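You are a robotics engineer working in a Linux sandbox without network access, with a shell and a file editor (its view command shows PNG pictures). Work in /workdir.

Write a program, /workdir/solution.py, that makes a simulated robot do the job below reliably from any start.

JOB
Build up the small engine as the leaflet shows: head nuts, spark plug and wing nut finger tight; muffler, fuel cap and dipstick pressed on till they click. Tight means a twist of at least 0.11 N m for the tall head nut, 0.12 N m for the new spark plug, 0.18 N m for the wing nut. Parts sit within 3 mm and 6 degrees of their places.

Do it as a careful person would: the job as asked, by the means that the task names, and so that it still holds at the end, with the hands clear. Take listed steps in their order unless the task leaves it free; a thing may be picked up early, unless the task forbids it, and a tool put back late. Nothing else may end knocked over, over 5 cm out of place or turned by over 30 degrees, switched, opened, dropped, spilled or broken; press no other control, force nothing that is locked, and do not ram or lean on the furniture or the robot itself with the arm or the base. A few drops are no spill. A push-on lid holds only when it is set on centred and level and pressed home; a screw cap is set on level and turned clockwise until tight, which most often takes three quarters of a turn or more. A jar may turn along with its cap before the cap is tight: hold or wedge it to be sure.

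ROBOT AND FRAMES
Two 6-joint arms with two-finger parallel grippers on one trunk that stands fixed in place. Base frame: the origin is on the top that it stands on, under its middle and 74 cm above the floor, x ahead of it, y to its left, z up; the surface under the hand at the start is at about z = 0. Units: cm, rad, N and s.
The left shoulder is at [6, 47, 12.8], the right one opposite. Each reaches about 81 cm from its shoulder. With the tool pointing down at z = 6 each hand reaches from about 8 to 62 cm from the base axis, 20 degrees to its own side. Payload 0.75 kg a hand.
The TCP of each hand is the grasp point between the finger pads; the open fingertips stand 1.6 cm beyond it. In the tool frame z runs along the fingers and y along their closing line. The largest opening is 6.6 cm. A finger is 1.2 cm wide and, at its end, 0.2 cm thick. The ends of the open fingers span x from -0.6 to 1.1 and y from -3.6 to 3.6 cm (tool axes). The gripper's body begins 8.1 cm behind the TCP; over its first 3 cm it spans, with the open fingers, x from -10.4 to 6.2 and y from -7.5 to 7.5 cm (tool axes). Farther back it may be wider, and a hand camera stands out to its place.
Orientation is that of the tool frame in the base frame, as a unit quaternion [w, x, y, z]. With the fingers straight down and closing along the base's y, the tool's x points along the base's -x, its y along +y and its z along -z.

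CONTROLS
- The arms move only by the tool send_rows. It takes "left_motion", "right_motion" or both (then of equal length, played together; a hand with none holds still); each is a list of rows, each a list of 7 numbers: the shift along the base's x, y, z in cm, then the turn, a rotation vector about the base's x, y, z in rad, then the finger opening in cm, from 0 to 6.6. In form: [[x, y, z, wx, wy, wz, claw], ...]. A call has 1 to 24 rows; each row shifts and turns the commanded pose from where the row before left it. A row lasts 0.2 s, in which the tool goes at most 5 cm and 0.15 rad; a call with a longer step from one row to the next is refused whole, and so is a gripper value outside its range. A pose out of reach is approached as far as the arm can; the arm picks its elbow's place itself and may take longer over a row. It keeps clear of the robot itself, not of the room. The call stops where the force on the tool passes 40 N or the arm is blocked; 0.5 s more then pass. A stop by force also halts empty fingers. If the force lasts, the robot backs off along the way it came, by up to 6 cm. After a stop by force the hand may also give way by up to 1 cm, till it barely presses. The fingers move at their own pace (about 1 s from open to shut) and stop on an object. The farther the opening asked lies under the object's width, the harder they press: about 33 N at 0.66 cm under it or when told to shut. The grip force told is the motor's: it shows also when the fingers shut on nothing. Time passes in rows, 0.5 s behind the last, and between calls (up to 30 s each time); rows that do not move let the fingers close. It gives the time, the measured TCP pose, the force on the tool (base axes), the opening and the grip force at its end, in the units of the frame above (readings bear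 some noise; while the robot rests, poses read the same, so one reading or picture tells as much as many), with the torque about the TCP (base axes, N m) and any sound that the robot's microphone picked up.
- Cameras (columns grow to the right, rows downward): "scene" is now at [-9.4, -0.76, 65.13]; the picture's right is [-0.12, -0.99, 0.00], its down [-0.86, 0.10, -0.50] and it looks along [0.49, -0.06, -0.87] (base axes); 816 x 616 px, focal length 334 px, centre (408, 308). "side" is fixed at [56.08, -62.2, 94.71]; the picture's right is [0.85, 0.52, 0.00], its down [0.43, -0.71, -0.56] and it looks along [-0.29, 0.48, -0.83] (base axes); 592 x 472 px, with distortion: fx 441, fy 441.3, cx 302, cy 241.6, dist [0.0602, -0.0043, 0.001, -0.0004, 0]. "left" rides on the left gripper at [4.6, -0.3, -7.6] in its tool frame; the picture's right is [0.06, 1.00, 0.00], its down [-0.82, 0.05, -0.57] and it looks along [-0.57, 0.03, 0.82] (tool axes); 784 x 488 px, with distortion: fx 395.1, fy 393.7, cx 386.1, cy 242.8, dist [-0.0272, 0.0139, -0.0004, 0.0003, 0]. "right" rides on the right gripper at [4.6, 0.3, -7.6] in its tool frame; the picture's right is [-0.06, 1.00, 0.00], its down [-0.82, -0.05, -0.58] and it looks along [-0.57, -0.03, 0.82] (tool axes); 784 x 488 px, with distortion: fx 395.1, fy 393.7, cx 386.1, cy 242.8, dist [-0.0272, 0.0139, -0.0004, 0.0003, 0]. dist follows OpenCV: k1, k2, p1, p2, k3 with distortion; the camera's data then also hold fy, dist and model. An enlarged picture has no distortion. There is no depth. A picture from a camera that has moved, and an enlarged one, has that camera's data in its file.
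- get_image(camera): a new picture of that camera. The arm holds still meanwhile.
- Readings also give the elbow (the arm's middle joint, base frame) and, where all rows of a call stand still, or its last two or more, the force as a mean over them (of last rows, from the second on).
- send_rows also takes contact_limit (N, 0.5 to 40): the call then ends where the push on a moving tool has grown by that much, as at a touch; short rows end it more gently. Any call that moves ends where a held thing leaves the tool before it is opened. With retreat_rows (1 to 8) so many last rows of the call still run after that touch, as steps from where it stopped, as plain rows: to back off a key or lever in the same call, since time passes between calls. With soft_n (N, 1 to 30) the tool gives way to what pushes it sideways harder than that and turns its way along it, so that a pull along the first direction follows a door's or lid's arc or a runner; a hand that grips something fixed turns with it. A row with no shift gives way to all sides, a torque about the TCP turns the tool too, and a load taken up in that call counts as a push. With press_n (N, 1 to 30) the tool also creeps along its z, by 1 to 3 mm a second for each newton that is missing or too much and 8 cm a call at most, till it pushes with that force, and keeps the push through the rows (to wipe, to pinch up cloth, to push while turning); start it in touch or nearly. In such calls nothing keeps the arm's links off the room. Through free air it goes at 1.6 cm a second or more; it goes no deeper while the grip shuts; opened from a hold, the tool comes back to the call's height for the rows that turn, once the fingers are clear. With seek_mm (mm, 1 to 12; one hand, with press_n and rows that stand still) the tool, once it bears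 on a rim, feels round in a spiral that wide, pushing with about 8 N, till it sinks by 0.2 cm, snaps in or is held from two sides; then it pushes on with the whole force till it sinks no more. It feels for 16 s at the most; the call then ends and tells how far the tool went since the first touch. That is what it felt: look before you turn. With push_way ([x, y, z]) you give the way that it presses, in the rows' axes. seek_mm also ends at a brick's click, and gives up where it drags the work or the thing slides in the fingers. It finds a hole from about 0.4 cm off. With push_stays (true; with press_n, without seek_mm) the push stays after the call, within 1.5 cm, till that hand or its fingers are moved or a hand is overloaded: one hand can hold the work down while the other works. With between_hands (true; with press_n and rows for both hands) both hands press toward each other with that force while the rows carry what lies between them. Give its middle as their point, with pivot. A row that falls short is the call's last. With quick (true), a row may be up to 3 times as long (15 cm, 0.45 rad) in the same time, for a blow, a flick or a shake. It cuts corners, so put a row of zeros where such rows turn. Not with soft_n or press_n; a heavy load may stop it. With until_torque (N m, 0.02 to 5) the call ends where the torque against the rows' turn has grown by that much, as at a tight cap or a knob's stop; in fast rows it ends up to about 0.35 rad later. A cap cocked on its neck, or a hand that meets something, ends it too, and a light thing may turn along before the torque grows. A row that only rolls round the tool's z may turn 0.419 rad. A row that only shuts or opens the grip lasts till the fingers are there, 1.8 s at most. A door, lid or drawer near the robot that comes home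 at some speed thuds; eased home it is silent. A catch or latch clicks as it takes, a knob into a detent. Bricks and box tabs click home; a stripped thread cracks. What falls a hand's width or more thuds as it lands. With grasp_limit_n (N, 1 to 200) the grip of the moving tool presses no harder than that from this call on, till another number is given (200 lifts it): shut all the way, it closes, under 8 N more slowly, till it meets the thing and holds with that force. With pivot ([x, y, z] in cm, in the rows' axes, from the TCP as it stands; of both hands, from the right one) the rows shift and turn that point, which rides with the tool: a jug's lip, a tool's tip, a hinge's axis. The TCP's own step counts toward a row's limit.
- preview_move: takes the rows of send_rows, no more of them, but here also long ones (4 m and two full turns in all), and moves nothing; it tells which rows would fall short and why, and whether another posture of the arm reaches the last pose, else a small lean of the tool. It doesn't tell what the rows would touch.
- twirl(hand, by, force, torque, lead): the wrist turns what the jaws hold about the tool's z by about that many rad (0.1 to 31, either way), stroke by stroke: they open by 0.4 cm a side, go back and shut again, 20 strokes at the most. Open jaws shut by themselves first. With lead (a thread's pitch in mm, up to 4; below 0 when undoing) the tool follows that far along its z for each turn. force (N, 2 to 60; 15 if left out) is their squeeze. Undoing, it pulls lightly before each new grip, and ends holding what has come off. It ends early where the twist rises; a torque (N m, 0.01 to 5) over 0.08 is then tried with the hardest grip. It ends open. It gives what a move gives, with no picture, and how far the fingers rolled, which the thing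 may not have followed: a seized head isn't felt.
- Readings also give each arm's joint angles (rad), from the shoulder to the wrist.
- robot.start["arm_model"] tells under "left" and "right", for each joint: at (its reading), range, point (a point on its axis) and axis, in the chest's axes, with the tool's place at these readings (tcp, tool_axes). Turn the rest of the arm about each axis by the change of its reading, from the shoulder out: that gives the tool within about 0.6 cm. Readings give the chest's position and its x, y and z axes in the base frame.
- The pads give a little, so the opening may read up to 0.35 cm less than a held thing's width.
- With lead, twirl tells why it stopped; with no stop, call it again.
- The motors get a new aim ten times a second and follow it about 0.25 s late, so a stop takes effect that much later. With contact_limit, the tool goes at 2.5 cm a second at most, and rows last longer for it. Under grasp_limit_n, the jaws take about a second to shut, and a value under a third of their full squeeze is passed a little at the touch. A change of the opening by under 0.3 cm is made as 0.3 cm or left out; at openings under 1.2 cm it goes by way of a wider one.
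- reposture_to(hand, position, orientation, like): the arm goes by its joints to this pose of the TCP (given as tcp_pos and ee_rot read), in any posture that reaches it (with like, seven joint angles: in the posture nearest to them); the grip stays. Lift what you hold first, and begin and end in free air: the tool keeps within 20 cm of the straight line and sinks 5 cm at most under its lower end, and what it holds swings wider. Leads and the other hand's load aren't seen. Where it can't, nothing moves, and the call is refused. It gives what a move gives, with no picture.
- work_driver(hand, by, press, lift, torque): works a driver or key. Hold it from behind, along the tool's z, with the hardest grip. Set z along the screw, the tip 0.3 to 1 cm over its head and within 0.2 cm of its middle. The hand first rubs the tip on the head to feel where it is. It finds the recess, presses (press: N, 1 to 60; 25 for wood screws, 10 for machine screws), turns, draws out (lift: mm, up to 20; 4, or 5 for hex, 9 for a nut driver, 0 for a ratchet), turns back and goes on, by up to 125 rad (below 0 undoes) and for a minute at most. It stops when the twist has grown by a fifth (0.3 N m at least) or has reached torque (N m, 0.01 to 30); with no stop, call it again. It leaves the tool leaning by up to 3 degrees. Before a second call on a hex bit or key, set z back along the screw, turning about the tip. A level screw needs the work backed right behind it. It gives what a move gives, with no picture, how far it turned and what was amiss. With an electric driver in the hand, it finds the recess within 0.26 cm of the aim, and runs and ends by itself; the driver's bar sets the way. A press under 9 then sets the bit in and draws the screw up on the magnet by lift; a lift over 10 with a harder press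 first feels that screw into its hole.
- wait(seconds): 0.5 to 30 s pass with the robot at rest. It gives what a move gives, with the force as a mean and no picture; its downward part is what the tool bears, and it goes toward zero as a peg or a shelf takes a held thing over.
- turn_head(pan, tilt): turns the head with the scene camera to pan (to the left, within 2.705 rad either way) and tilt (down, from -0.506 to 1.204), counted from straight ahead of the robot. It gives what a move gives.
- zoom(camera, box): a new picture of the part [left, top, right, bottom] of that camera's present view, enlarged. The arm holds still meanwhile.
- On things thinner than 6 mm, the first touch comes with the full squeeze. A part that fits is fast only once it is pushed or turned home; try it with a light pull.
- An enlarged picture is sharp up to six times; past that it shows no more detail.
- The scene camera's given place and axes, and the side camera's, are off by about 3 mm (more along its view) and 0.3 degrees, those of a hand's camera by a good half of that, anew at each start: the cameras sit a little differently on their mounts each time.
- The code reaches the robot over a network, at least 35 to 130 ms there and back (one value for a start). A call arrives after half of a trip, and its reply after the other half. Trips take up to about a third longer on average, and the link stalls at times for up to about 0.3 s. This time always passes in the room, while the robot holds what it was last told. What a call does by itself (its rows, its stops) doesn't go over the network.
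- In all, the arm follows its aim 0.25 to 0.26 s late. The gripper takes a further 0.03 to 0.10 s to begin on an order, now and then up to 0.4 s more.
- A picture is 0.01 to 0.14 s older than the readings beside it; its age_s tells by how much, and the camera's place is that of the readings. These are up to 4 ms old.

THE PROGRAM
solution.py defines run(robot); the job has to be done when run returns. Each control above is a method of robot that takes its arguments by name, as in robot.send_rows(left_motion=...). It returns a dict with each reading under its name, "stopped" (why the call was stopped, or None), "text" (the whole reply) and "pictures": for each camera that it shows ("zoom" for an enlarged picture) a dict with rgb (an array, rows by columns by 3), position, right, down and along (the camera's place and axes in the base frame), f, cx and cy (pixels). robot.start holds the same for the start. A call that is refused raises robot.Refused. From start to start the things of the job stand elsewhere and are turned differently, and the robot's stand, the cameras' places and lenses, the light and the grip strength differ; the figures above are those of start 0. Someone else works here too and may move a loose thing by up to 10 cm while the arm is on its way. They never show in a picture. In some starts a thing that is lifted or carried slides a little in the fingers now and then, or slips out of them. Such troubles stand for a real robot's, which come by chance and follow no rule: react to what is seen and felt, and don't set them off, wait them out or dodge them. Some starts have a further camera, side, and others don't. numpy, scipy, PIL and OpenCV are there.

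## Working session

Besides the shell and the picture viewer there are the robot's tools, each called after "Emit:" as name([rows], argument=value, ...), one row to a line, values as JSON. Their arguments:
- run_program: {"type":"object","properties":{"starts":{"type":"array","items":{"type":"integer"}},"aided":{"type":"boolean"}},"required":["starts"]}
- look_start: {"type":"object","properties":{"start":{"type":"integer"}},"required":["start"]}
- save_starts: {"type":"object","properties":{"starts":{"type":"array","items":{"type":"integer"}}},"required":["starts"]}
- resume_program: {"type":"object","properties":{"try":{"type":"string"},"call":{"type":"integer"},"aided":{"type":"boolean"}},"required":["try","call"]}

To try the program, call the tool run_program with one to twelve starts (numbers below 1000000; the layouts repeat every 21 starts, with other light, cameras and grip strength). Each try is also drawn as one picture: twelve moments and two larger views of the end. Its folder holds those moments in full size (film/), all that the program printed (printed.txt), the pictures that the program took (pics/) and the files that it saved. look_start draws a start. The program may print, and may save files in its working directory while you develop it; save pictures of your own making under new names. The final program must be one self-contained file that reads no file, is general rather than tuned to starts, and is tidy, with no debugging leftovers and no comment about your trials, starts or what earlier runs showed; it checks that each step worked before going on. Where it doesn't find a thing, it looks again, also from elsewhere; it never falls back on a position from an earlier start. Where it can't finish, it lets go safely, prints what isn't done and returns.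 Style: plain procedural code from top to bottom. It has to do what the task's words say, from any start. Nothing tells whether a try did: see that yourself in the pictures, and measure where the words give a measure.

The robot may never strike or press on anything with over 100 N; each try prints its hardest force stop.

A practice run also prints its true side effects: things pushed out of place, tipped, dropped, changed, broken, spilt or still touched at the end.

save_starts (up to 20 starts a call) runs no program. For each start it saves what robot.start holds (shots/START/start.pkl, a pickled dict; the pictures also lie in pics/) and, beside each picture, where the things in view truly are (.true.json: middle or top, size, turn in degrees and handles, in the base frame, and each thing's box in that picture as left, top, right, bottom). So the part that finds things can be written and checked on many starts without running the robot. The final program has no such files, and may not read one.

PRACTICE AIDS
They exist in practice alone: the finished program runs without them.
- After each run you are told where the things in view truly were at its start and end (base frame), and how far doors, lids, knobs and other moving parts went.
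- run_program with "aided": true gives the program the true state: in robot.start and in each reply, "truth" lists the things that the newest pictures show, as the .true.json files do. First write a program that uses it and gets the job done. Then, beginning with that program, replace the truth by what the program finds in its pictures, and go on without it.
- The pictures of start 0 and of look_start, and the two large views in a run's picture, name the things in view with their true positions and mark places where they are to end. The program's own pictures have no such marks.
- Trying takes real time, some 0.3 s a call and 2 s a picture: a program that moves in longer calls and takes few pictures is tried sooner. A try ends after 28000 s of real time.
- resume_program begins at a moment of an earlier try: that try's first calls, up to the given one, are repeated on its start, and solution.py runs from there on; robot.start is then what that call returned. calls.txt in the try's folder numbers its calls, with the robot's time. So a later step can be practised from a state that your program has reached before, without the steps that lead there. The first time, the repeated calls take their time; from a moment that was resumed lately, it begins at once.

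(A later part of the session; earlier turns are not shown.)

```bash
cd /workdir; cat src/e_vision.py src/f_things.py
```

```text
# ---------------------------------------------------------------- fitting shapes to pictures

RAY_STEPS = np.cumsum(np.linspace(0.07, 0.45, 56))


def make_view(picture, frame=None):
    """A picture with its camera; hulls and things list what may stand in the way."""
    if frame is None:
        axes = np.array([picture['right'], picture['down'], picture['along']]).T
        frame = pose(picture['position'], Rotation.from_matrix(axes).as_matrix())
    return SimpleNamespace(rgb=picture['rgb'], frame=frame, levels={}, hulls=[], things=[],
                           focal=np.array([picture['f'], picture.get('fy', picture['f'])]),
                           centre=np.array([picture['cx'], picture['cy']]) - 0.5,
                           dist=np.array(picture.get('dist', np.zeros(5)), float),
                           size=np.array(picture['rgb'].shape[1::-1]))


def project(view, points):
    local = place(inverse(view.frame), points)
    depth = np.maximum(local[..., 2], 1e-3)
    x, y = local[..., 0] / depth, local[..., 1] / depth
    k1, k2, p1, p2, _ = view.dist
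    r2 = np.minimum(x * x + y * y, 4.0)
    bend = 1 + k1 * r2 + k2 * r2 * r2
    return np.stack([x * bend + 2 * p1 * x * y + p2 * (r2 + 2 * x * x),
                     y * bend + p1 * (r2 + 2 * y * y) + 2 * p2 * x * y], -1) * view.focal + view.centre


def in_picture(view, pixels, border=4):
    return ((pixels > border) & (pixels < view.size - 1 - border)).all(-1)


def pixels_per_cm(view, point):
    return view.focal[0] / max(place(inverse(view.frame), point)[2], 1.0)


def level_image(view, level):
    """The logarithm of the picture, halved in size so many times."""
    if level not in view.levels:
        view.levels[level] = cv2.pyrDown(level_image(view, level - 1)) if level else \
            cv2.GaussianBlur(np.log(view.rgb.astype(np.float32) + 16), (0, 0), 0.7)
    return view.levels[level]


def sample(image, pixels):
    flat = pixels.reshape(len(pixels), -1, 2).astype(np.float32)
    values = cv2.remap(image, flat, None, cv2.INTER_LINEAR, borderMode=cv2.BORDER_REPLICATE)
    return values.reshape(pixels.shape[:-1] + image.shape[2:])


def hidden_by_shape(shape, frame, points, eye):
    points, eye = place(inverse(frame), points), place(inverse(frame), eye)
    ways = unit(eye - points)
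    ahead = np.einsum('ij,ij->i', shape.middle - points, ways)
    near = (norm(points + ways * np.maximum(ahead, 0)[:, None] - shape.middle, axis=1) < shape.size)
    start = np.maximum(ahead[near] - shape.size, 0)[:, None]
    steps = RAY_STEPS[RAY_STEPS < 2 * shape.size]
    rays = points[near, None] + ways[near, None] * (start + steps)[..., None]
    near[near] = distance_to(shape, rays).min(1) < -0.2 * shape.step
    return near


def hidden_by_hull(planes, points, eye):
    height, rate = points @ planes[:, :3].T + planes[:, 3], (eye - points) @ planes[:, :3].T
    cut = -height / np.where(np.abs(rate) < 1e-9, 1e-9, rate)
    return np.where(rate < 0, cut, 0).max(1).clip(0) < np.where(rate >= 0, cut, 1).min(1).clip(max=1)


def unhidden(view, points, border=4):
    """Which of the points the view shows."""
    eye = view.frame[:3, 3]
    seen = in_picture(view, project(view, points), border)
    for planes in view.hulls:
        seen[seen] = ~hidden_by_hull(planes, points[seen], eye)
    for shape, frame in view.things:
        seen[seen] = ~hidden_by_shape(shape, frame, points[seen], eye)
    return seen


def own_edges(shape, frame, eye, most):
    """Edge samples, in the shape's frame, that the shape itself doesn't hide."""
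    eye = place(inverse(frame), eye)
    grazed, real = contour(shape.flanks, eye)
    edges = np.vstack([shape.creases, grazed[real]])
    edges = edges[np.abs(distance_to(shape, edges[:, :3])) < 0.6 * shape.step]
    edges = edges[norm(np.cross(edges[:, 3:], unit(eye - edges[:, :3])), axis=1) > 0.25]
    edges = edges[np.linspace(0, len(edges) - 1, min(len(edges), most)).astype(int)]
    return edges[~hidden_by_shape(shape, np.eye(4), edges[:, :3], eye)]


def visible_edges(shape, frame, view, most=2500):
    edges = own_edges(shape, frame, view.frame[:3, 3], most)
    return edges[unhidden(view, place(frame, edges[:, :3]))]


def edge_pixels(view, frame, edges):
    """Where edge samples fall in the picture, and their normals there."""
    pixels = project(view, place(frame, edges[:, :3]))
    tangents = unit(project(view, place(frame, edges[:, :3] + 0.01 * edges[:, 3:])) - pixels)
    return pixels, tangents[:, ::-1] * [-1, 1]


def seek_edges(view, pixels, normals, reach):
    """The offset along each normal to the likeliest edge within reach, and how sure that edge is."""
    level = int(np.clip(np.log2(reach / 4), 0, 3))
    pitch = max(reach / 6, 0.5)
    count = int(np.ceil(reach / pitch)) + 2
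    offsets = np.arange(-count, count + 1) * pitch
    line = (pixels[:, None] + normals[:, None] * offsets[:, None]) / 2 ** level
    aside = 1.2 * (normals[:, ::-1] * [-1, 1])[:, None]
    image = level_image(view, level)
    before, middle, after = (sample(image, line + k * aside) for k in (-1, 0, 1))
    profile = before + middle + after
    slope = norm(profile[:, 2:] - profile[:, :-2], axis=-1) / (6 * pitch / 2 ** level)
    askew = norm(after - before, axis=-1)[:, 2:-2] / 2.4
    left, peak, right = slope[:, :-2], slope[:, 1:-1], slope[:, 2:]
    sure = (peak > left) * (peak >= right) * peak ** 2 / (peak ** 2 + 6 * askew ** 2 + 0.035 ** 2)
    merit = sure * peak ** 0.3 * np.exp(-(offsets[2:-2] / reach) ** 2)
    best = np.arange(len(pixels)), merit.argmax(1)
    fine = (left - right)[best] / np.minimum(2 * (left - 2 * peak + right)[best], -1e-9)
    return offsets[2:-2][best[1]] + pitch * fine.clip(-0.5, 0.5), sure[best]


def freedom(pivot, shifts, turns, axes=np.eye(3)):
    """How uncertain a pose is: the spreads along and about three axes through a pivot."""
    twists = np.zeros((6, 6))
    twists[:3, :3], twists[3:, 3:] = axes * shifts, axes * turns
    return SimpleNamespace(pivot=np.array(pivot, float), twists=twists)


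def moved(frame, free, amounts):
    twist = free.twists @ amounts
    return shifted(turned(frame, twist[3:], free.pivot), twist[:3])


def edge_rates(view, points, normals, free):
    """How many pixels each point moves along its normal for each of the freedoms."""
    base = project(view, points)
    gradient = np.stack([((project(view, points + 1e-3 * axis) - base) * normals).sum(1) * 1e3
                         for axis in np.eye(3)], 1)
    return np.c_[gradient, np.cross(points - free.pivot, gradient)] @ free.twists


def fit(shape, start, views, free, reaches, amounts=None, most=2500):
    """Fits a shape's pose to the edges in some views; each reach (cm) gives a finer round."""
    amounts = np.zeros(6) if amounts is None else np.array(amounts, float)
    information, score, count = np.eye(6), 0.0, 0
    for stage, reach in enumerate(reaches):
        frame = moved(start, free, amounts)
        if stage in (0, len(reaches) // 2):
            samples = [(view, visible_edges(shape, frame, view, most)) for view in views]
        rows = []
        for view, edges in samples:
            if len(edges) >= 8:
                points = place(frame, edges[:, :3])
                scale = pixels_per_cm(view, np.median(points, 0))
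                span = max(reach * scale, 1.6)
                pixels, normals = edge_pixels(view, frame, edges)
                offsets, sure = seek_edges(view, pixels, normals, span)
                noise = np.hypot(0.3, 0.008 * scale) * np.sqrt(1 + len(edges) / 60) + 0.1 * span
                rows.append(np.c_[edge_rates(view, points, normals, free), offsets, sure,
                                  np.tile([span, noise, np.hypot(0.8, 0.025 * scale)], (len(edges), 1))])
        if not rows:
            break
        rows = np.vstack(rows)
        rates, (offsets, sure, span, noise, tolerance) = rows[:, :6], rows[:, 6:].T
        change = np.zeros(6)
        for width in (0.7, 0.5, 0.35, 0.3):
            weights = sure / (1 + ((offsets - rates @ change) / (width * span)) ** 2) ** 2 / noise ** 2
            information = np.eye(6) + (rates.T * weights) @ rates
            change = np.linalg.solve(information, (rates.T * weights) @ offsets - amounts)
        amounts += change
        score = np.mean(sure * np.exp(-0.5 * ((offsets - rates @ change) / tolerance) ** 2))
        count = len(rows)
    return SimpleNamespace(frame=moved(start, free, amounts), amounts=amounts, score=score, count=count,
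                           free=free, information=information)


def direction_image(view, level):
    """The doubled angle of the edges in the picture, as complex numbers of length one at most."""
    if ('direction', level) not in view.levels:
        image = level_image(view, level)
        gradient = (cv2.Sobel(image, -1, 1, 0) + 1j * cv2.Sobel(image, -1, 0, 1)) / 8
        doubled = (gradient ** 2).sum(-1) / ((np.abs(gradient) ** 2).sum(-1) + 0.05 ** 2)
        view.levels['direction', level] = cv2.GaussianBlur(
            np.dstack([doubled.real, doubled.imag]), (0, 0), 0.8).view(np.complex64)[..., 0]
    return view.levels['direction', level]


def slide_scores(view, pixels, normals, level, reach):
    """How well edge samples match the picture for each shift up to reach (pixels of that level)."""
    image = direction_image(view, level)
    cells = np.round(pixels / 2 ** level).astype(int)
    low, high = cells.min(0) - reach, cells.max(0) + reach + 1
    patch = cv2.warpAffine(image[..., None].view(np.float32), np.c_[np.eye(2), -low], tuple(high - low),
                           flags=cv2.INTER_NEAREST)
    stencil = np.zeros((*(high - low - 2 * reach)[::-1], 2), np.float32)
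    doubled = (normals @ [1, 1j]) ** 2
    np.add.at(stencil, tuple((cells - low - reach).T[::-1]), np.c_[doubled.real, doubled.imag])
    return cv2.matchTemplate(patch, stencil, cv2.TM_CCORR) / len(pixels)


def best_shifts(scores, level, count):
    """The highest peaks of slide_scores, as (score, shift in pixels)."""
    rows, columns = np.nonzero(scores == cv2.dilate(scores, np.ones((3, 3))))
    order = np.argsort(-scores[rows, columns])[:count]
    return [(scores[rows[k], columns[k]], (np.array([columns[k], rows[k]]) - len(scores) // 2) * 2 ** level)
            for k in order]


def amounts_for_shift(view, point, free, shift):
    """The least unlikely change of pose that moves a point by a shift in the picture."""
    rates = edge_rates(view, np.array([point, point]), np.eye(2), free)
    return rates.T @ np.linalg.solve(rates @ rates.T + np.eye(2), shift)


def search(shape, starts, views, free, reach, tries=3, most=2500):
    """Fits a shape that may be up to reach (cm) off one of some starting poses in the first view."""
    view, peaks = views[0], []
    middle = place(starts[0], shape.middle)
    scale = pixels_per_cm(view, middle)
    grain = np.clip(shape.size / 30, 0.04, 0.16)
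    level = int(np.clip(round(np.log2(grain * scale)), 0, 3))
    for start in starts:
        edges = visible_edges(shape, start, view, min(most, 1200))
        if len(edges) >= 8:
            scores = slide_scores(view, *edge_pixels(view, start, edges), level, int(reach * scale / 2 ** level) + 1)
            peaks += [(score, start, amounts_for_shift(view, middle, free, shift))
                      for score, shift in best_shifts(scores, level, tries)]
    peaks = sorted(peaks, key=lambda peak: -peak[0])[:tries] or [(0, starts[0], None)]
    reaches = (grain * np.array([4, 3, 2, 1.4, 1, 0.7, 0.5])).clip(0.04)
    fits = [fit(shape, start, views, free, reaches, amounts, most)
            for score, start, amounts in peaks if score >= min(0.65 * peaks[0][0], peaks[0][0])]
    return max(fits, key=lambda result: result.score - 0.002 * result.amounts @ result.amounts)


# ---------------------------------------------------------------- the engine (origin under its deck)

DECK = 16.0
STUDS = [(-3.0, 4.0), (3.6, -4.0), (3.0, 4.0), (-3.6, -4.0)]
SEATS = {'intake valve': (-1.6, -2.6, 1.34), 'exhaust valve': (1.6, -2.6, 1.14)}
NECK, OIL_TUBE, CARBURETTOR, SPIGOT = (1.2, 11.2), (-6.8, 7.0), (-3.0, -10.5), (6.6, -8.8)


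def engine_solids():
    solids = [prism(oblong(-8.5, 8.5, -11.5, 13.5), 0, 0.5),
              prism(oblong(-5.0, 5.0, -6.5, 6.5, 1.0), 0.3, 9.1, edges=False),
              prism(oblong(-4.6, 4.6, -5.1, 5.1, 1.0), 8.5, DECK - 0.5, edges=False),
              prism(oblong(-4.7, 4.7, -5.2, 5.2, 1.0), DECK - 0.6, DECK),
              rod(2.34, DECK - 0.15, DECK + 1, (0, 1.3), hollow=True, edges=False),
              rod(2.32, DECK - 1, DECK, (0, 1.3))]
    solids += [prism(polygon(0.58, 6, (x, y)), 0.3, 1.06) for x in (-7.2, 7.2) for y in (-10.2, 12.2)]
    for x, y, radius in SEATS.values():
        solids += [lathe([(0, 9), (0.33, 9), (0.33, DECK - 1.2), (radius, DECK - 0.2), (radius, 17), (0, 17)],
                         (x, y), hollow=True, edges=False), ring(radius, DECK, (x, y))]
    for stud in STUDS[:2]:
        solids += [rod(0.6, DECK - 0.7, 17, stud, hollow=True, edges=False), ring(0.6, DECK, stud)]
    solids += [lathe([(0, 15), (0.38, 15), (0.38, 19.1), (0.29, 19.23), (0, 19.23)], stud) for stud in STUDS]
    return solids + [
        prism(oblong(-4.9, 5.2, 7.4, 14.7, 1.0), 7.6, 14.4, edges=False),
        rod(1.54, 10, 15, NECK, hollow=True, edges=False),
        lathe([(1.54, 13.9), (1.84, 13.9), (1.84, 15.7), (1.54, 15.7)], NECK),
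        lathe([(0.6, 4), (0.98, 4), (0.98, 13.5), (0.6, 13.5)], OIL_TUBE),
        lathe([(0, 8.6), (1.7, 8.6), (2.0, 10.45), (1.6, 10.75), (1.6, 14.8), (2.02, 14.8), (2.02, 15.0),
               (0.28, 15.0), (0.28, 20.1), (0.18, 20.2), (0, 20.2)], CARBURETTOR),
        pipe(1.2, (*CARBURETTOR, 12.6), (-3, -4, 12.6), edges=False),
        lathe([(0, 12.5), (1.34, 12.5), (1.34, 12.8), (0.86, 12.8), (0.86, 14.4), (0.76, 14.5), (0, 14.5)], SPIGOT),
        pipe(0.85, (*SPIGOT, 12.6), (*SPIGOT, 11.1), edges=False),
        pipe(0.85, (*SPIGOT, 11.1), (2.5, -4.5, 11.6), edges=False),
        pipe(5.4, (-7.05, 0, 6.4), (-4.85, 0, 6.4)),
        pipe(4.0, (-8.7, 0, 6.4), (-7, 0, 6.4), edges=False),
        pipe(0.6, (-7.7, -2.6, 11.5), (-7.7, -5.4, 9.5), edges=False),
        pipe(0.4, (5.6, 8, 7.9), (5.6, -6, 8.1), edges=False), pipe(0.4, (5.6, -6, 8.1), (-2, -10, 9.1), edges=False),
        pipe(1.0, (4, 0, 6.4), (8.4, 0, 6.4), edges=False)]


# ---------------------------------------------------------------- the parts (origin at the foot, z up as fitted)

PLUG_HOLE = (0.0, -1.2)
HEAD_FOOT = DECK + 0.2
BOSS, PLUG_BOSS = 2.0, 3.0


def valve_solids(radius):
    return [lathe([(0, 0), (0.2, 0), (0.29, 0.12), (0.29, 5.88), (radius, 6.8), (radius, 7), (0, 7)])]


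def gasket_solids():
    holes = [(0.64, stud) for stud in STUDS] + [(2.35, (0, 1.3)), (2.0, (0, -1.4)), (1.27, (-1.6, -2.6)), (1.27, (1.6, -2.6))]
    return [prism(oblong(-4.7, 4.7, -5.2, 5.2, 1.0), 0, 0.2)] + \
        [solid for radius, at in holes for solid in (rod(radius, -1, 1, at, hollow=True, edges=False), ring(radius, 0.2, at))]


def head_solids():
    solids = [prism(oblong(-4.7, 4.7, -5.2, 5.2, 1.0), 0, 1.15)]
    for y in 0.9 * np.arange(-5.5, 6):
        spans = [(-1.55, 1.55)] if abs(y) > 3 else [(-4.55, -1.2), (1.2, 4.55)] if y < 0 else [(-4.55, 4.55)]
        solids += [prism(oblong(*span, y - 0.14, y + 0.14), 0.8, 2.4 if abs(y) > 3 else 2.9) for span in spans]
    for at, inner, outer, top in [*zip(STUDS, (0.63, 0.63, 0.47, 0.47), [1.08] * 4, [BOSS] * 4), (PLUG_HOLE, 0.71, 1.35, PLUG_BOSS)]:
        solids += [rod(inner, -1, 4, at, hollow=True, edges=False), lathe([(inner, 0), (outer, 0), (outer, top), (inner, top)], at)]
    return solids


def wing_nut_solids():
    wing = np.array([(0.65, 0.1), (1.2, 0.35), (1.8, 1.25), (1.6, 2.0), (0.95, 1.9), (0.65, 0.8)])
    return [lathe([(0.33, 0), (0.75, 0), (0.75, 0.92), (0.33, 0.92)])] + \
        [prism(wing * [side, 1], -0.19, 0.19, pose(rotation=about_x(90 * DEG))) for side in (-1, 1)]


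SOLIDS = {
    'engine': engine_solids(),
    'intake valve': valve_solids(1.2),
    'exhaust valve': valve_solids(1.0),
    'dowel sleeve': [lathe([(0.44, 0), (0.5, 0), (0.6, 0.4), (0.6, 1.0), (0.5, 1.4), (0.44, 1.4)])],
    'gasket': gasket_solids(),
    'head': head_solids(),
    'head nut': [rod(1.05, 0, 0.25), prism(polygon(0.866, 6), 0.1, 2.8), rod(0.43, -1, 4, hollow=True, edges=False),
                 ring(0.43, 2.8), ring(0.43, 0)],
    'spark plug': [lathe([(0, 0), (0.65, 0), (0.65, 1.3), (0, 1.3)]), prism(polygon(1.21, 6), 1.3, 2.8),
                   lathe([(0, 2.7), (0.62, 2.7), (0.6, 6.4), (0.3, 6.4), (0.3, 7.2), (0, 7.2)])],
    'pan': [lathe([(0.32, 0), (2.9, 0), (2.9, 1.3), (2.75, 1.3), (2.75, 0.2), (0.32, 0.2)])],
    'element': [lathe([(1.4, 0), (2.55, 0), (2.55, 3.6), (1.4, 3.6)]), ring(2.53, 0.38), ring(2.53, 3.22)],
    'lid': [lathe([(2.7, 0), (2.9, 0), (2.9, 0.9), (2.76, 1.2), (0.34, 1.2), (0.34, 1.0), (2.7, 1.0)])],
    'wing nut': wing_nut_solids(),
    'strainer': [lathe([(0, 0), (1.2, 0), (1.33, 0.25), (1.33, 3.0), (1.7, 3.0), (1.7, 3.2), (1.12, 3.2), (1.12, 0.3), (0, 0.3)])],
    'fuel cap': [lathe([(1.9, 0), (2.3, 0), (2.3, 1.75), (0, 1.75), (0, 1.45), (1.9, 1.45)])],
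    'dipstick': [lathe([(0, 0), (0.19, 0), (0.19, 7.0), (0.56, 7.4), (0.56, 8.2), (1.16, 8.2), (1.16, 10.0), (0.87, 10.4), (0, 10.4)])],
    'muffler': [lathe([(0.88, 0), (1.33, 0), (1.33, 1.88), (2.07, 2.68), (2.07, 6.8), (1.55, 7.5), (0, 7.5), (0, 1.8), (0.88, 1.8)])],
    'rack': [prism(oblong(-2.6, 2.6, -7.5, 12.5), 0, 4.1)],
    'stand': [prism(oblong(-3.6, 3.6, y - 0.45, y + 0.45), 0, 1.2) for y in (-2.5, 2.5)] + [prism(oblong(-0.8, 0.8, -2.5, 2.5), 0, 0.6)],
}


@lru_cache(None)
def shape_of(name):
    """The fine shape, for the pictures."""
    size = max(np.ptp(solid_box(solid), axis=0).max() for solid in SOLIDS[name])
    return build(SOLIDS[name], np.clip(size / 40, 0.1, 0.3), np.clip(size / 100, 0.05, 0.15), 0.3)


@lru_cache(None)
def bulk_of(name):
    """The coarse shape, for keeping clear."""
    return build(SOLIDS[name], 0.8, 0.3 if name in ('engine', 'rack') else 0.2, 5.0 if name == 'engine' else 3.0)


def kind(seats, entry, let_go, grips, rests, folds=0, spread=0.8, squeeze=200):
    """What the job needs to know of a kind of part.

    seats: its places on the engine. entry: how high above the seat it first meets the engine.
    let_go: the heights at which it may be let go, the best first. rests: the tilts at which it may lie.
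    folds: its symmetry, 0 if round. spread: how far the fingers open to let go. squeeze: the hardest grip that it bears.
    """
    return SimpleNamespace(seats=[pose(seat) for seat in seats], entry=entry, let_go=let_go, grips=grips,
                           rests=rests, folds=folds, spread=spread, squeeze=squeeze)


def grip(at, width, depth, cost=0.0, closing=(0, 1, 0)):
    """A place on a part (or a height on its axis) that is held so far beyond the TCP; dear grips only serve to shift it."""
    return SimpleNamespace(at=np.array(at if np.ndim(at) else UP * at, float), width=width, depth=depth, cost=cost, closing=closing)


DEAR, CROSSWISE = 2.0, (1, 0, 0)


def valve_kind(name, lean, radius):
    grips = [grip(3.9, 0.58, 1.25), grip(3.4, 0.58, 1.25, 0.1), grip(3.7, 0.58, 1.42, 0.6), grip(4.8, 0.58, 1.3, 0.8),
             grip(1.8, 0.58, 1.42, DEAR), grip(6.85, 2 * radius, 1.2, DEAR)]
    return kind([(*SEATS[name][:2], DECK - 7)], 6.0, [4.4, 4.9, 3.5], grips, [lean, 180], spread=2 * radius)


KINDS = {
    'intake valve': valve_kind('intake valve', 82.3, 1.2),
    'exhaust valve': valve_kind('exhaust valve', 84.0, 1.0),
    'dowel sleeve': kind([(*stud, DECK - 0.7) for stud in STUDS[:2]], 3.93, [0.4, 0.9, 1.6],
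                         [grip(0.85, 1.2, 1.25), grip(0.85, 1.2, 1.42, 0.5), grip(0.7, 1.4, 1.3, DEAR, UP)], [0, 90]),
    'gasket': kind([(0, 0, DECK)], 3.23, [0.35, 0.9],
                   [grip((0, 4.42, 0.1), 1.55, 1.3), grip((0, -4.3, 0.1), 1.8, 1.3)] +
                   [grip((x, 1.3, 0.1), 2.35, 1.3, 0, CROSSWISE) for x in (-3.52, 3.52)], [0], 1, 0.6, 15),
    'head': kind([(0, 0, HEAD_FOOT)], 3.03, [0.0], [grip((0, -0.08, 2.75), 4.94, 1.35)], [0], 1, 0.15),
    'head nut': kind([(*stud, HEAD_FOOT + BOSS) for stud in STUDS], 1.03, [0.4],
                     [grip(1.9, 1.73, 1.15), grip(1.9, 1.73, 1.35, 0.5), grip(1.4, 2.8, 1.25, DEAR, UP)], [0, 97, 180], 6),
    'spark plug': kind([(*PLUG_HOLE, HEAD_FOOT + PLUG_BOSS - 1.3)], 1.3, [0.6], [grip(2.2, 2.3, 1.1)], [0, 90], 6),
    'pan': kind([(*CARBURETTOR, 15.0)], 5.2, [0.0], [grip(0.8, 5.8, 1.1), grip(0.8, 5.8, 1.35, 0.5)], [0, 180]),
    'element': kind([(*CARBURETTOR, 15.3)], 4.9, [0.0], [grip(3.2, 5.1, 1.0)], [0, 90], squeeze=15),
    'lid': kind([(*CARBURETTOR, 18.0)], 1.3, [0.0], [grip(0.65, 5.8, 1.2), grip(0.65, 5.8, 1.4, 0.5)], [0, 180]),
    'wing nut': kind([(*CARBURETTOR, 19.2)], 1.0, [0.5],
                     [grip(1.25, 3.6, 1.15, 0, CROSSWISE), grip(0.46, 0.92, 1.25, DEAR, UP)], [0, 90], 2),
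    'strainer': kind([(*NECK, 12.7)], 3.0, [0.5, 1.0], [grip(3.1, 3.4, 1.2)], [0, 97, 180], squeeze=15),
    'fuel cap': kind([(*NECK, 14.45)], 1.25, [0.3], [grip(1.1, 4.6, 1.0)], [0, 180]),
    'dipstick': kind([(*OIL_TUBE, 5.3)], 8.2, [0.4], [grip(9.2, 2.32, 0.9)], [83]),
    'muffler': kind([(*SPIGOT, 12.8)], 1.7, [0.5], [grip(4.2, 4.14, 0.7), grip(5.6, 4.14, 0.7, 0.2)], [0, 90, 180]),
}
```

```bash
cd /workdir; cat src/g_world.py src/h_motion.py
```

```text
# ---------------------------------------------------------------- what is known of the robot and the room

world = SimpleNamespace()
FIRST_ERROR = {'scene': 4, 'left': 10, 'right': 22}
ERROR_SPREADS = np.r_[1e3, 1e3, 0.1, 1.0,  # the engine's place and turn
                      0.3, 0.3, 0.5, [0.3 * DEG] * 3,  # the scene camera
                      ([0.025, 0.01, 0.012, 0.06, 0.03, 0.03] + [0.15] * 3 + [0.2 * DEG] * 3) * 2]  # each arm's joints and camera


class Trouble(Exception):
    """Something didn't go as planned."""


def ask(control, **arguments):
    reply = getattr(world.robot, control)(**arguments)
    if 'time_s' in reply:
        world.reading = reply
    return reply


def read_tool(hand):
    return pose(world.reading[hand + '_tcp_pos'], Rotation.from_quat(np.roll(world.reading[hand + '_ee_rot'], -1)).as_matrix())


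def joint_errors(hand):
    return world.errors[FIRST_ERROR[hand]:][:6]


def joints_now(hand):
    return backward(hand, read_tool(hand)) + joint_errors(hand)


def tool_now(hand):
    return forward(hand, joints_now(hand))


def width_now(hand):
    return world.reading[hand + '_gripper_width']


def engine_pose(errors):
    return pose(errors[:3], about_z(errors[3]))


def camera_pose(camera, read, errors):
    """Where a camera truly is when its pose reads so."""
    errors = errors[FIRST_ERROR[camera]:]
    if camera in HANDS:
        mount = world.arms[camera].mount
        read, errors = forward(camera, backward(camera, read @ inverse(mount)) + errors[:6]) @ mount, errors[6:]
    return read @ pose(errors[:3], turn(errors[3:6]))


def sighting_misfit(sighting, errors):
    expected = inverse(camera_pose(sighting.camera, sighting.read, errors)) @ engine_pose(errors)
    change = inverse(sighting.seen) @ expected
    return sighting.weight @ np.r_[place(change, UP * DECK) - UP * DECK, turn_vector(change[:3, :3])]


def calibrate():
    """Finds the errors of the readings that best explain all sightings of the engine."""
    for _ in range(2):
        normal, pull = np.diag(ERROR_SPREADS ** -2), -world.errors / ERROR_SPREADS ** 2
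        for sighting in world.sightings:
            first = FIRST_ERROR[sighting.camera]
            used = np.r_[:4, first:first + (12 if sighting.camera in HANDS else 6)]
            misfit = sighting_misfit(sighting, world.errors)
            if sighting.rates is None or len(world.sightings) < 12:
                sighting.rates = np.array([(sighting_misfit(sighting, world.errors + 1e-5 * step) - misfit) / 1e-5
                                           for step in np.eye(len(pull))[used]])
            trust = 1 / (1 + sighting.settled * (misfit @ misfit) / 30)
            normal[np.ix_(used, used)] += trust * sighting.rates @ sighting.rates.T
            pull[used] -= trust * sighting.rates @ misfit
        world.errors = world.errors + np.linalg.solve(normal, pull)
    world.engine = engine_pose(world.errors)


def things(without=()):
    """The name and pose of everything that stands about or is held."""
    found = [('engine', world.engine)] + world.furniture
    for part in world.parts:
        if part.frame is not None and not any(part is other for other in without):
            found.append((part.name, tool_now(part.hand) @ part.in_hand if part.hand else part.frame))
    return found


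def look(camera, at=None, half=12.0):
    """A new view, enlarged round a point if one is given."""
    if at is None:
        picture = ask('get_image', camera=camera)['pictures'][camera]
    else:
        whole = world.whole_scene
        size = whole.size / np.clip(whole.size[1] / (2 * half * pixels_per_cm(whole, at)), 1.2, 6)
        corner = np.clip(project(whole, at) - size / 2, 0, whole.size - size)
        picture = ask('zoom', camera=camera, box=[int(v) for v in (*corner, *(corner + size))])['pictures']['zoom']
    view = make_view(picture)
    view.camera, view.read = camera, view.frame
    view.frame = camera_pose(camera, view.read, world.errors)
    for hand in HANDS:
        elbow, wrist, tool = arm_links(hand, joints_now(hand))
        pieces = [place(tool, piece) for piece in hand_pieces(width_now(hand))]
        view.hulls += [hull_planes(piece, 0.12) for piece in pieces[:6]] if hand == camera else \
            [hull_planes(piece, 0.3) for piece in pieces + [link_corners(elbow, wrist, 3.2), link_corners(SHOULDER[hand], elbow, 4.5)]]
    return view


def hide_behind(views, without=(), engine=True):
    """Tells the views which things may stand in the way of the one sought."""
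    for view in views:
        view.things = [(bulk_of(name), frame) for name, frame in things(without)[not engine:]]
    return views


def sight_engine(view, reach=0.25):
    """Fits the engine in a view, learns from it, and gives the engine's pose as that view shows it."""
    hide_behind([view], engine=False)
    shifts, turns = np.array([reach] * 3) * 0.6, np.array([reach] * 3) * (0.025 if view.camera in HANDS else 0.008)
    free = freedom(place(world.engine, UP * DECK), shifts, turns, world.engine[:3, :3])
    starts = [turned(world.engine, view.frame[:3, 2] * angle, free.pivot) for angle in np.arange(-int(reach / 2), int(reach / 2) + 1) * 0.04]
    result = search(shape_of('engine'), starts, [view], free, reach) if reach > 0.5 else \
        fit(shape_of('engine'), world.engine, [view], free, [0.25, 0.2, 0.15, 0.1, 0.07, 0.05])
    if result.score < 0.38 or result.count < 120:
        return None
    spread = np.diag(np.r_[shifts, turns])
    doubt = spread @ np.linalg.inv(result.information - 0.999 * np.eye(6)) @ spread + np.diag([0.02] * 3 + [0.1 * DEG] * 3) ** 2
    seen = inverse(view.frame) @ result.frame
    world.sightings.append(SimpleNamespace(camera=view.camera, read=view.read, seen=seen, rates=None, settled=reach <= 0.5,
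                                           weight=np.linalg.cholesky(np.linalg.inv(doubt)).T))
    calibrate()
    view.frame = camera_pose(view.camera, view.read, world.errors)
    return view.frame @ seen


# ---------------------------------------------------------------- keeping clear

JOINT_LOW = np.array([-2.9, -1.6, 0.42, -2.6, 0.22, -3.0])
JOINT_HIGH = np.array([2.9, 1.15, 3.02, 2.6, 2.14, 3.0])
POSTS = [((0, 0), 2.6, 70), ((0, 0), 5.5, 5)] + \
    [(SHOULDER[hand][:2], radius, top) for hand in HANDS for radius, top in ((10.2, 2.2), (7.0, 17))]
REST_POSTURE = np.array([0, -0.75, 1.95, 0, 1.85, 0])
FAR = 5.0


def in_range(joints):
    return ((joints > JOINT_LOW) & (joints < JOINT_HIGH)).all(-1)


def room_around(centres, radii, obstacles, floor=True):
    """The least distance of each set of balls (sets, balls, 3) from the table, the robot's posts and the obstacles."""
    x, y, z = np.moveaxis(centres, -1, 0)
    room = np.minimum(z + 0.12 if floor else FAR, FAR) + 0 * z
    low, high = centres.min((0, 1)), centres.max((0, 1))
    for (px, py), radius, top in POSTS:
        if (low[:2] - radius - FAR < (px, py)).all() and (high[:2] + radius + FAR > (px, py)).all():
            room = np.minimum(room, np.maximum(np.hypot(x - px, y - py) - radius, z - top))
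    for name, frame in obstacles:
        bulk = bulk_of(name)
        corners = place(frame, list(product(*zip(bulk.low, bulk.high))))
        first, last = corners.min(0), corners.max(0)
        if (first < high).all() and (last > low).all():
            near = (z < last[2]) & (x > first[0]) & (x < last[0]) & (y > first[1]) & (y < last[1])
            distance = distance_to(bulk, place(inverse(frame), centres[near]))
            room[near] = np.minimum(room[near], np.where(distance < bulk.margin - 1e-3, distance, FAR))
    return (room - radii).min(1)


def arm_room(hand, joints, opening, obstacles):
    """How far the hand and the forearm stay from the obstacles in each of some postures."""
    elbow, wrist, tool = arm_links(hand, joints)
    balls = hand_balls(opening)
    forearm = wrist[:, None] + (elbow - wrist)[:, None] * np.linspace(0, 0.6, 6)[:, None]
    return np.minimum(room_around(place(tool, balls[:, :3]), balls[:, 3], obstacles), room_around(forearm, 3.5, obstacles) * 2)


def part_room(name, frames, obstacles, floor=True):
    points = bulk_of(name).creases[:, :3]
    return room_around(place(frames, points[::1 + len(points) // 150]), 0.0, obstacles, floor)


def held_by(hand):
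    return next((part for part in world.parts if part.hand == hand), None)


def path_room(hand, path):
    part = held_by(hand)
    obstacles = things([part])
    room = arm_room(hand, path, world.arms[hand].opening if part is None else width_now(hand), obstacles)
    return room if part is None else np.minimum(room, part_room(part.name, forward(hand, path) @ part.in_hand, obstacles))


# ---------------------------------------------------------------- moving

def dead_band(hand, joints):
    """The middle and half width of the band by which each joint trails its aim, from weight and friction."""
    elbow, wrist, tool = arm_links(hand, joints)
    outward = np.array([np.cos(joints[0]), np.sin(joints[0]), 0])
    elbow, wrist, tip = (np.array([elbow, wrist, tool[:3, 3]]) - SHOULDER[hand]) @ outward
    shoulder_load, elbow_load = 0.081 * elbow + 0.084 * wrist + 0.03 * tip, 0.084 * wrist + 0.03 * tip - 0.114 * elbow
    return (1e-3 * np.array([0, -2.7 * shoulder_load, -3.2 * elbow_load, 0, -0.5, 0]),
            1e-3 * np.array([4.5, max(2.0 * abs(shoulder_load), 4), 2.1 * abs(elbow_load), 3.3, 1.5, 3.5]))


def aim_for(hand, joints, ways=0):
    middle, half = dead_band(hand, joints)
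    return joints - joint_errors(hand) + middle + ways * half + world.arms[hand].bias


def retake(hand):
    """Sets the aim, which is unknown after a stop, to where the arm stands."""
    arm = world.arms[hand]
    arm.aim = aim_for(hand, joints_now(hand))
    target = forward(hand, arm.aim)
    ask('reposture_to', hand=hand, position=target[:3, 3].tolist(), like=world.reading[hand + '_joint angles'],
        orientation=np.roll(Rotation.from_matrix(target[:3, :3]).as_quat(), 1).tolist())


def rows_through(hand, aims, opening):
    """Rows that lead the aim through these joint angles, each with the aim at its end."""
    rows, last = [], world.arms[hand].aim
    for aim in aims:
        step = difference(forward(hand, last), forward(hand, aim))
        count = int(max(norm(step[:3]) / 4.7, norm(step[3:]) / 0.143)) + 1
        ends = np.linspace(last, aim, count + 1)
        tools = forward(hand, ends)
        rows += [([*difference(a, b).tolist(), float(opening)], end) for a, b, end in zip(tools, tools[1:], ends[1:])]
        last = aim
    return rows


def play(hand, path, free=True, **limits):
    """Moves through true joint angles, a row each, leading every joint by its friction; tells if it got through."""
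    arm = world.arms[hand]
    anchor, ways, aims = joints_now(hand), np.zeros(6), []
    for joints in path:
        moving = np.abs(joints - anchor) > 7e-4
        ways, anchor = np.where(moving, np.sign(joints - anchor), ways), np.where(moving, joints, anchor)
        aims.append(aim_for(hand, joints, ways))
    rows = rows_through(hand, aims, arm.opening)
    for first in range(0, len(rows), 24):
        batch = rows[first:first + 24]
        reply = ask('send_rows', **{hand + '_motion': [row for row, _ in batch]}, **limits)
        arm.aim = batch[-1][1]
        if reply['stopped'] or any('out of reach' in key for key in reply):
            retake(hand)
            return False
    if free:
        lag = np.clip(path[-1] - joints_now(hand), -0.04, 0.04)
        arm.bias = np.clip(arm.bias + lag * np.clip(np.abs(lag) * 100, 0.3, 0.9), -0.06, 0.06)
    return True


def set_fingers(hand, opening, **limits):
    world.arms[hand].opening = float(np.clip(opening, 0, 6.6))
    ask('send_rows', **{hand + '_motion': [[0.0] * 6 + [world.arms[hand].opening]] * 2}, **limits)


def line(start, end, count):
    step = difference(start, end)
    return np.array([pose(start[:3, 3] + share * step[:3], turn(share * step[3:]) @ start[:3, :3])
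                     for share in np.arange(1, count + 1) / count])


def glide(hand, target, pace=1.0, free=True, **limits):
    """Moves the tool along a straight line, by so many cm a row."""
    start = tool_now(hand)
    step = difference(start, target)
    path = backward(hand, line(start, target, int(max(norm(step[:3]), 15 * norm(step[3:])) / pace) + 1))
    if np.abs(np.diff(np.vstack([joints_now(hand), path]), axis=0)).max() > 0.6:
        raise Trouble('the wrist is at its limit')
    return play(hand, path, free, **limits)


def settle(hand, target, tolerance=0.05, point=(0, 0, 0)):
    """Corrects the pose till a point of the tool is within tolerance of its place."""
    for _ in range(7):
        now = tool_now(hand)
        if norm(place(now, point) - place(target, point)) < tolerance and norm(difference(now, target)[3:]) < 0.012:
            break
        if not glide(hand, target):
            raise Trouble('the arm was held up')


def raised(hand, joints, height):
    """The posture with the hand that much higher, and drawn in as far as the reach asks."""
    _, wrist, tool = arm_links(hand, joints)
    offset = wrist + UP * height - SHOULDER[hand]
    widest = np.sqrt(max(max(57.0, norm(wrist - SHOULDER[hand])) ** 2 - offset[2] ** 2, 1))
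    offset[:2] *= min(1, widest / norm(offset[:2]))
    return np.clip(backward(hand, shifted(tool, offset + SHOULDER[hand] - wrist)), JOINT_LOW, JOINT_HIGH) if height else joints


def rows_along(hand, corners):
    """Postures, a row each, along a path with corners; slow near its ends and corners."""
    path = []
    for start, end in zip(corners, corners[1:]):
        tools = forward(hand, np.linspace(start, end, 7))
        steps = np.array([difference(a, b) for a, b in zip(tools, tools[1:])])
        count = int(6 * max(norm(steps[:, :3], axis=1).max() / 3.6, norm(steps[:, 3:], axis=1).max() / 0.115)) + 2
        speeds = np.r_[0.5, np.ones(count - 2), 0.4]
        path += list(start + (np.cumsum(speeds) / speeds.sum())[:, None] * (end - start)) * bool(np.abs(end - start).max() > 1e-6)
    return np.array(path or corners[-1:])


def travel(hand, goal):
    """Goes to a posture by the lowest way that keeps clear of everything."""
    start, best = joints_now(hand), (-np.inf, None)
    ends = np.array([start, goal])
    end_rooms = path_room(hand, ends)
    for up, down in sorted(product((0, 4, 9, 15, 22, 30), repeat=2), key=sum):
        path = rows_along(hand, [start, raised(hand, start, up), raised(hand, goal, down), goal])
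        dense = np.vstack([path, (path + np.vstack([start, path[:-1]])) / 2])
        from_ends = norm(forward(hand, dense)[:, None, :3, 3] - forward(hand, ends)[:, :3, 3], axis=-1)
        spare = (path_room(hand, dense) - np.minimum(end_rooms - 0.2 + 0.2 * from_ends, 1.8).min(1)).min()
        best = max(best, (spare, path), key=lambda way: way[0])
        if spare >= 0:
            break
    if best[0] < -0.8:
        raise Trouble('there is no free way')
    if not play(hand, best[1]):
        raise Trouble('the arm was held up')


def park(hand):
    if np.abs(joints_now(hand) - REST_POSTURE).max() > 0.1:
        travel(hand, REST_POSTURE)


def take_over(hand):
    """Sends the other arm out of the way."""
    park(HANDS[hand == 'left'])
```

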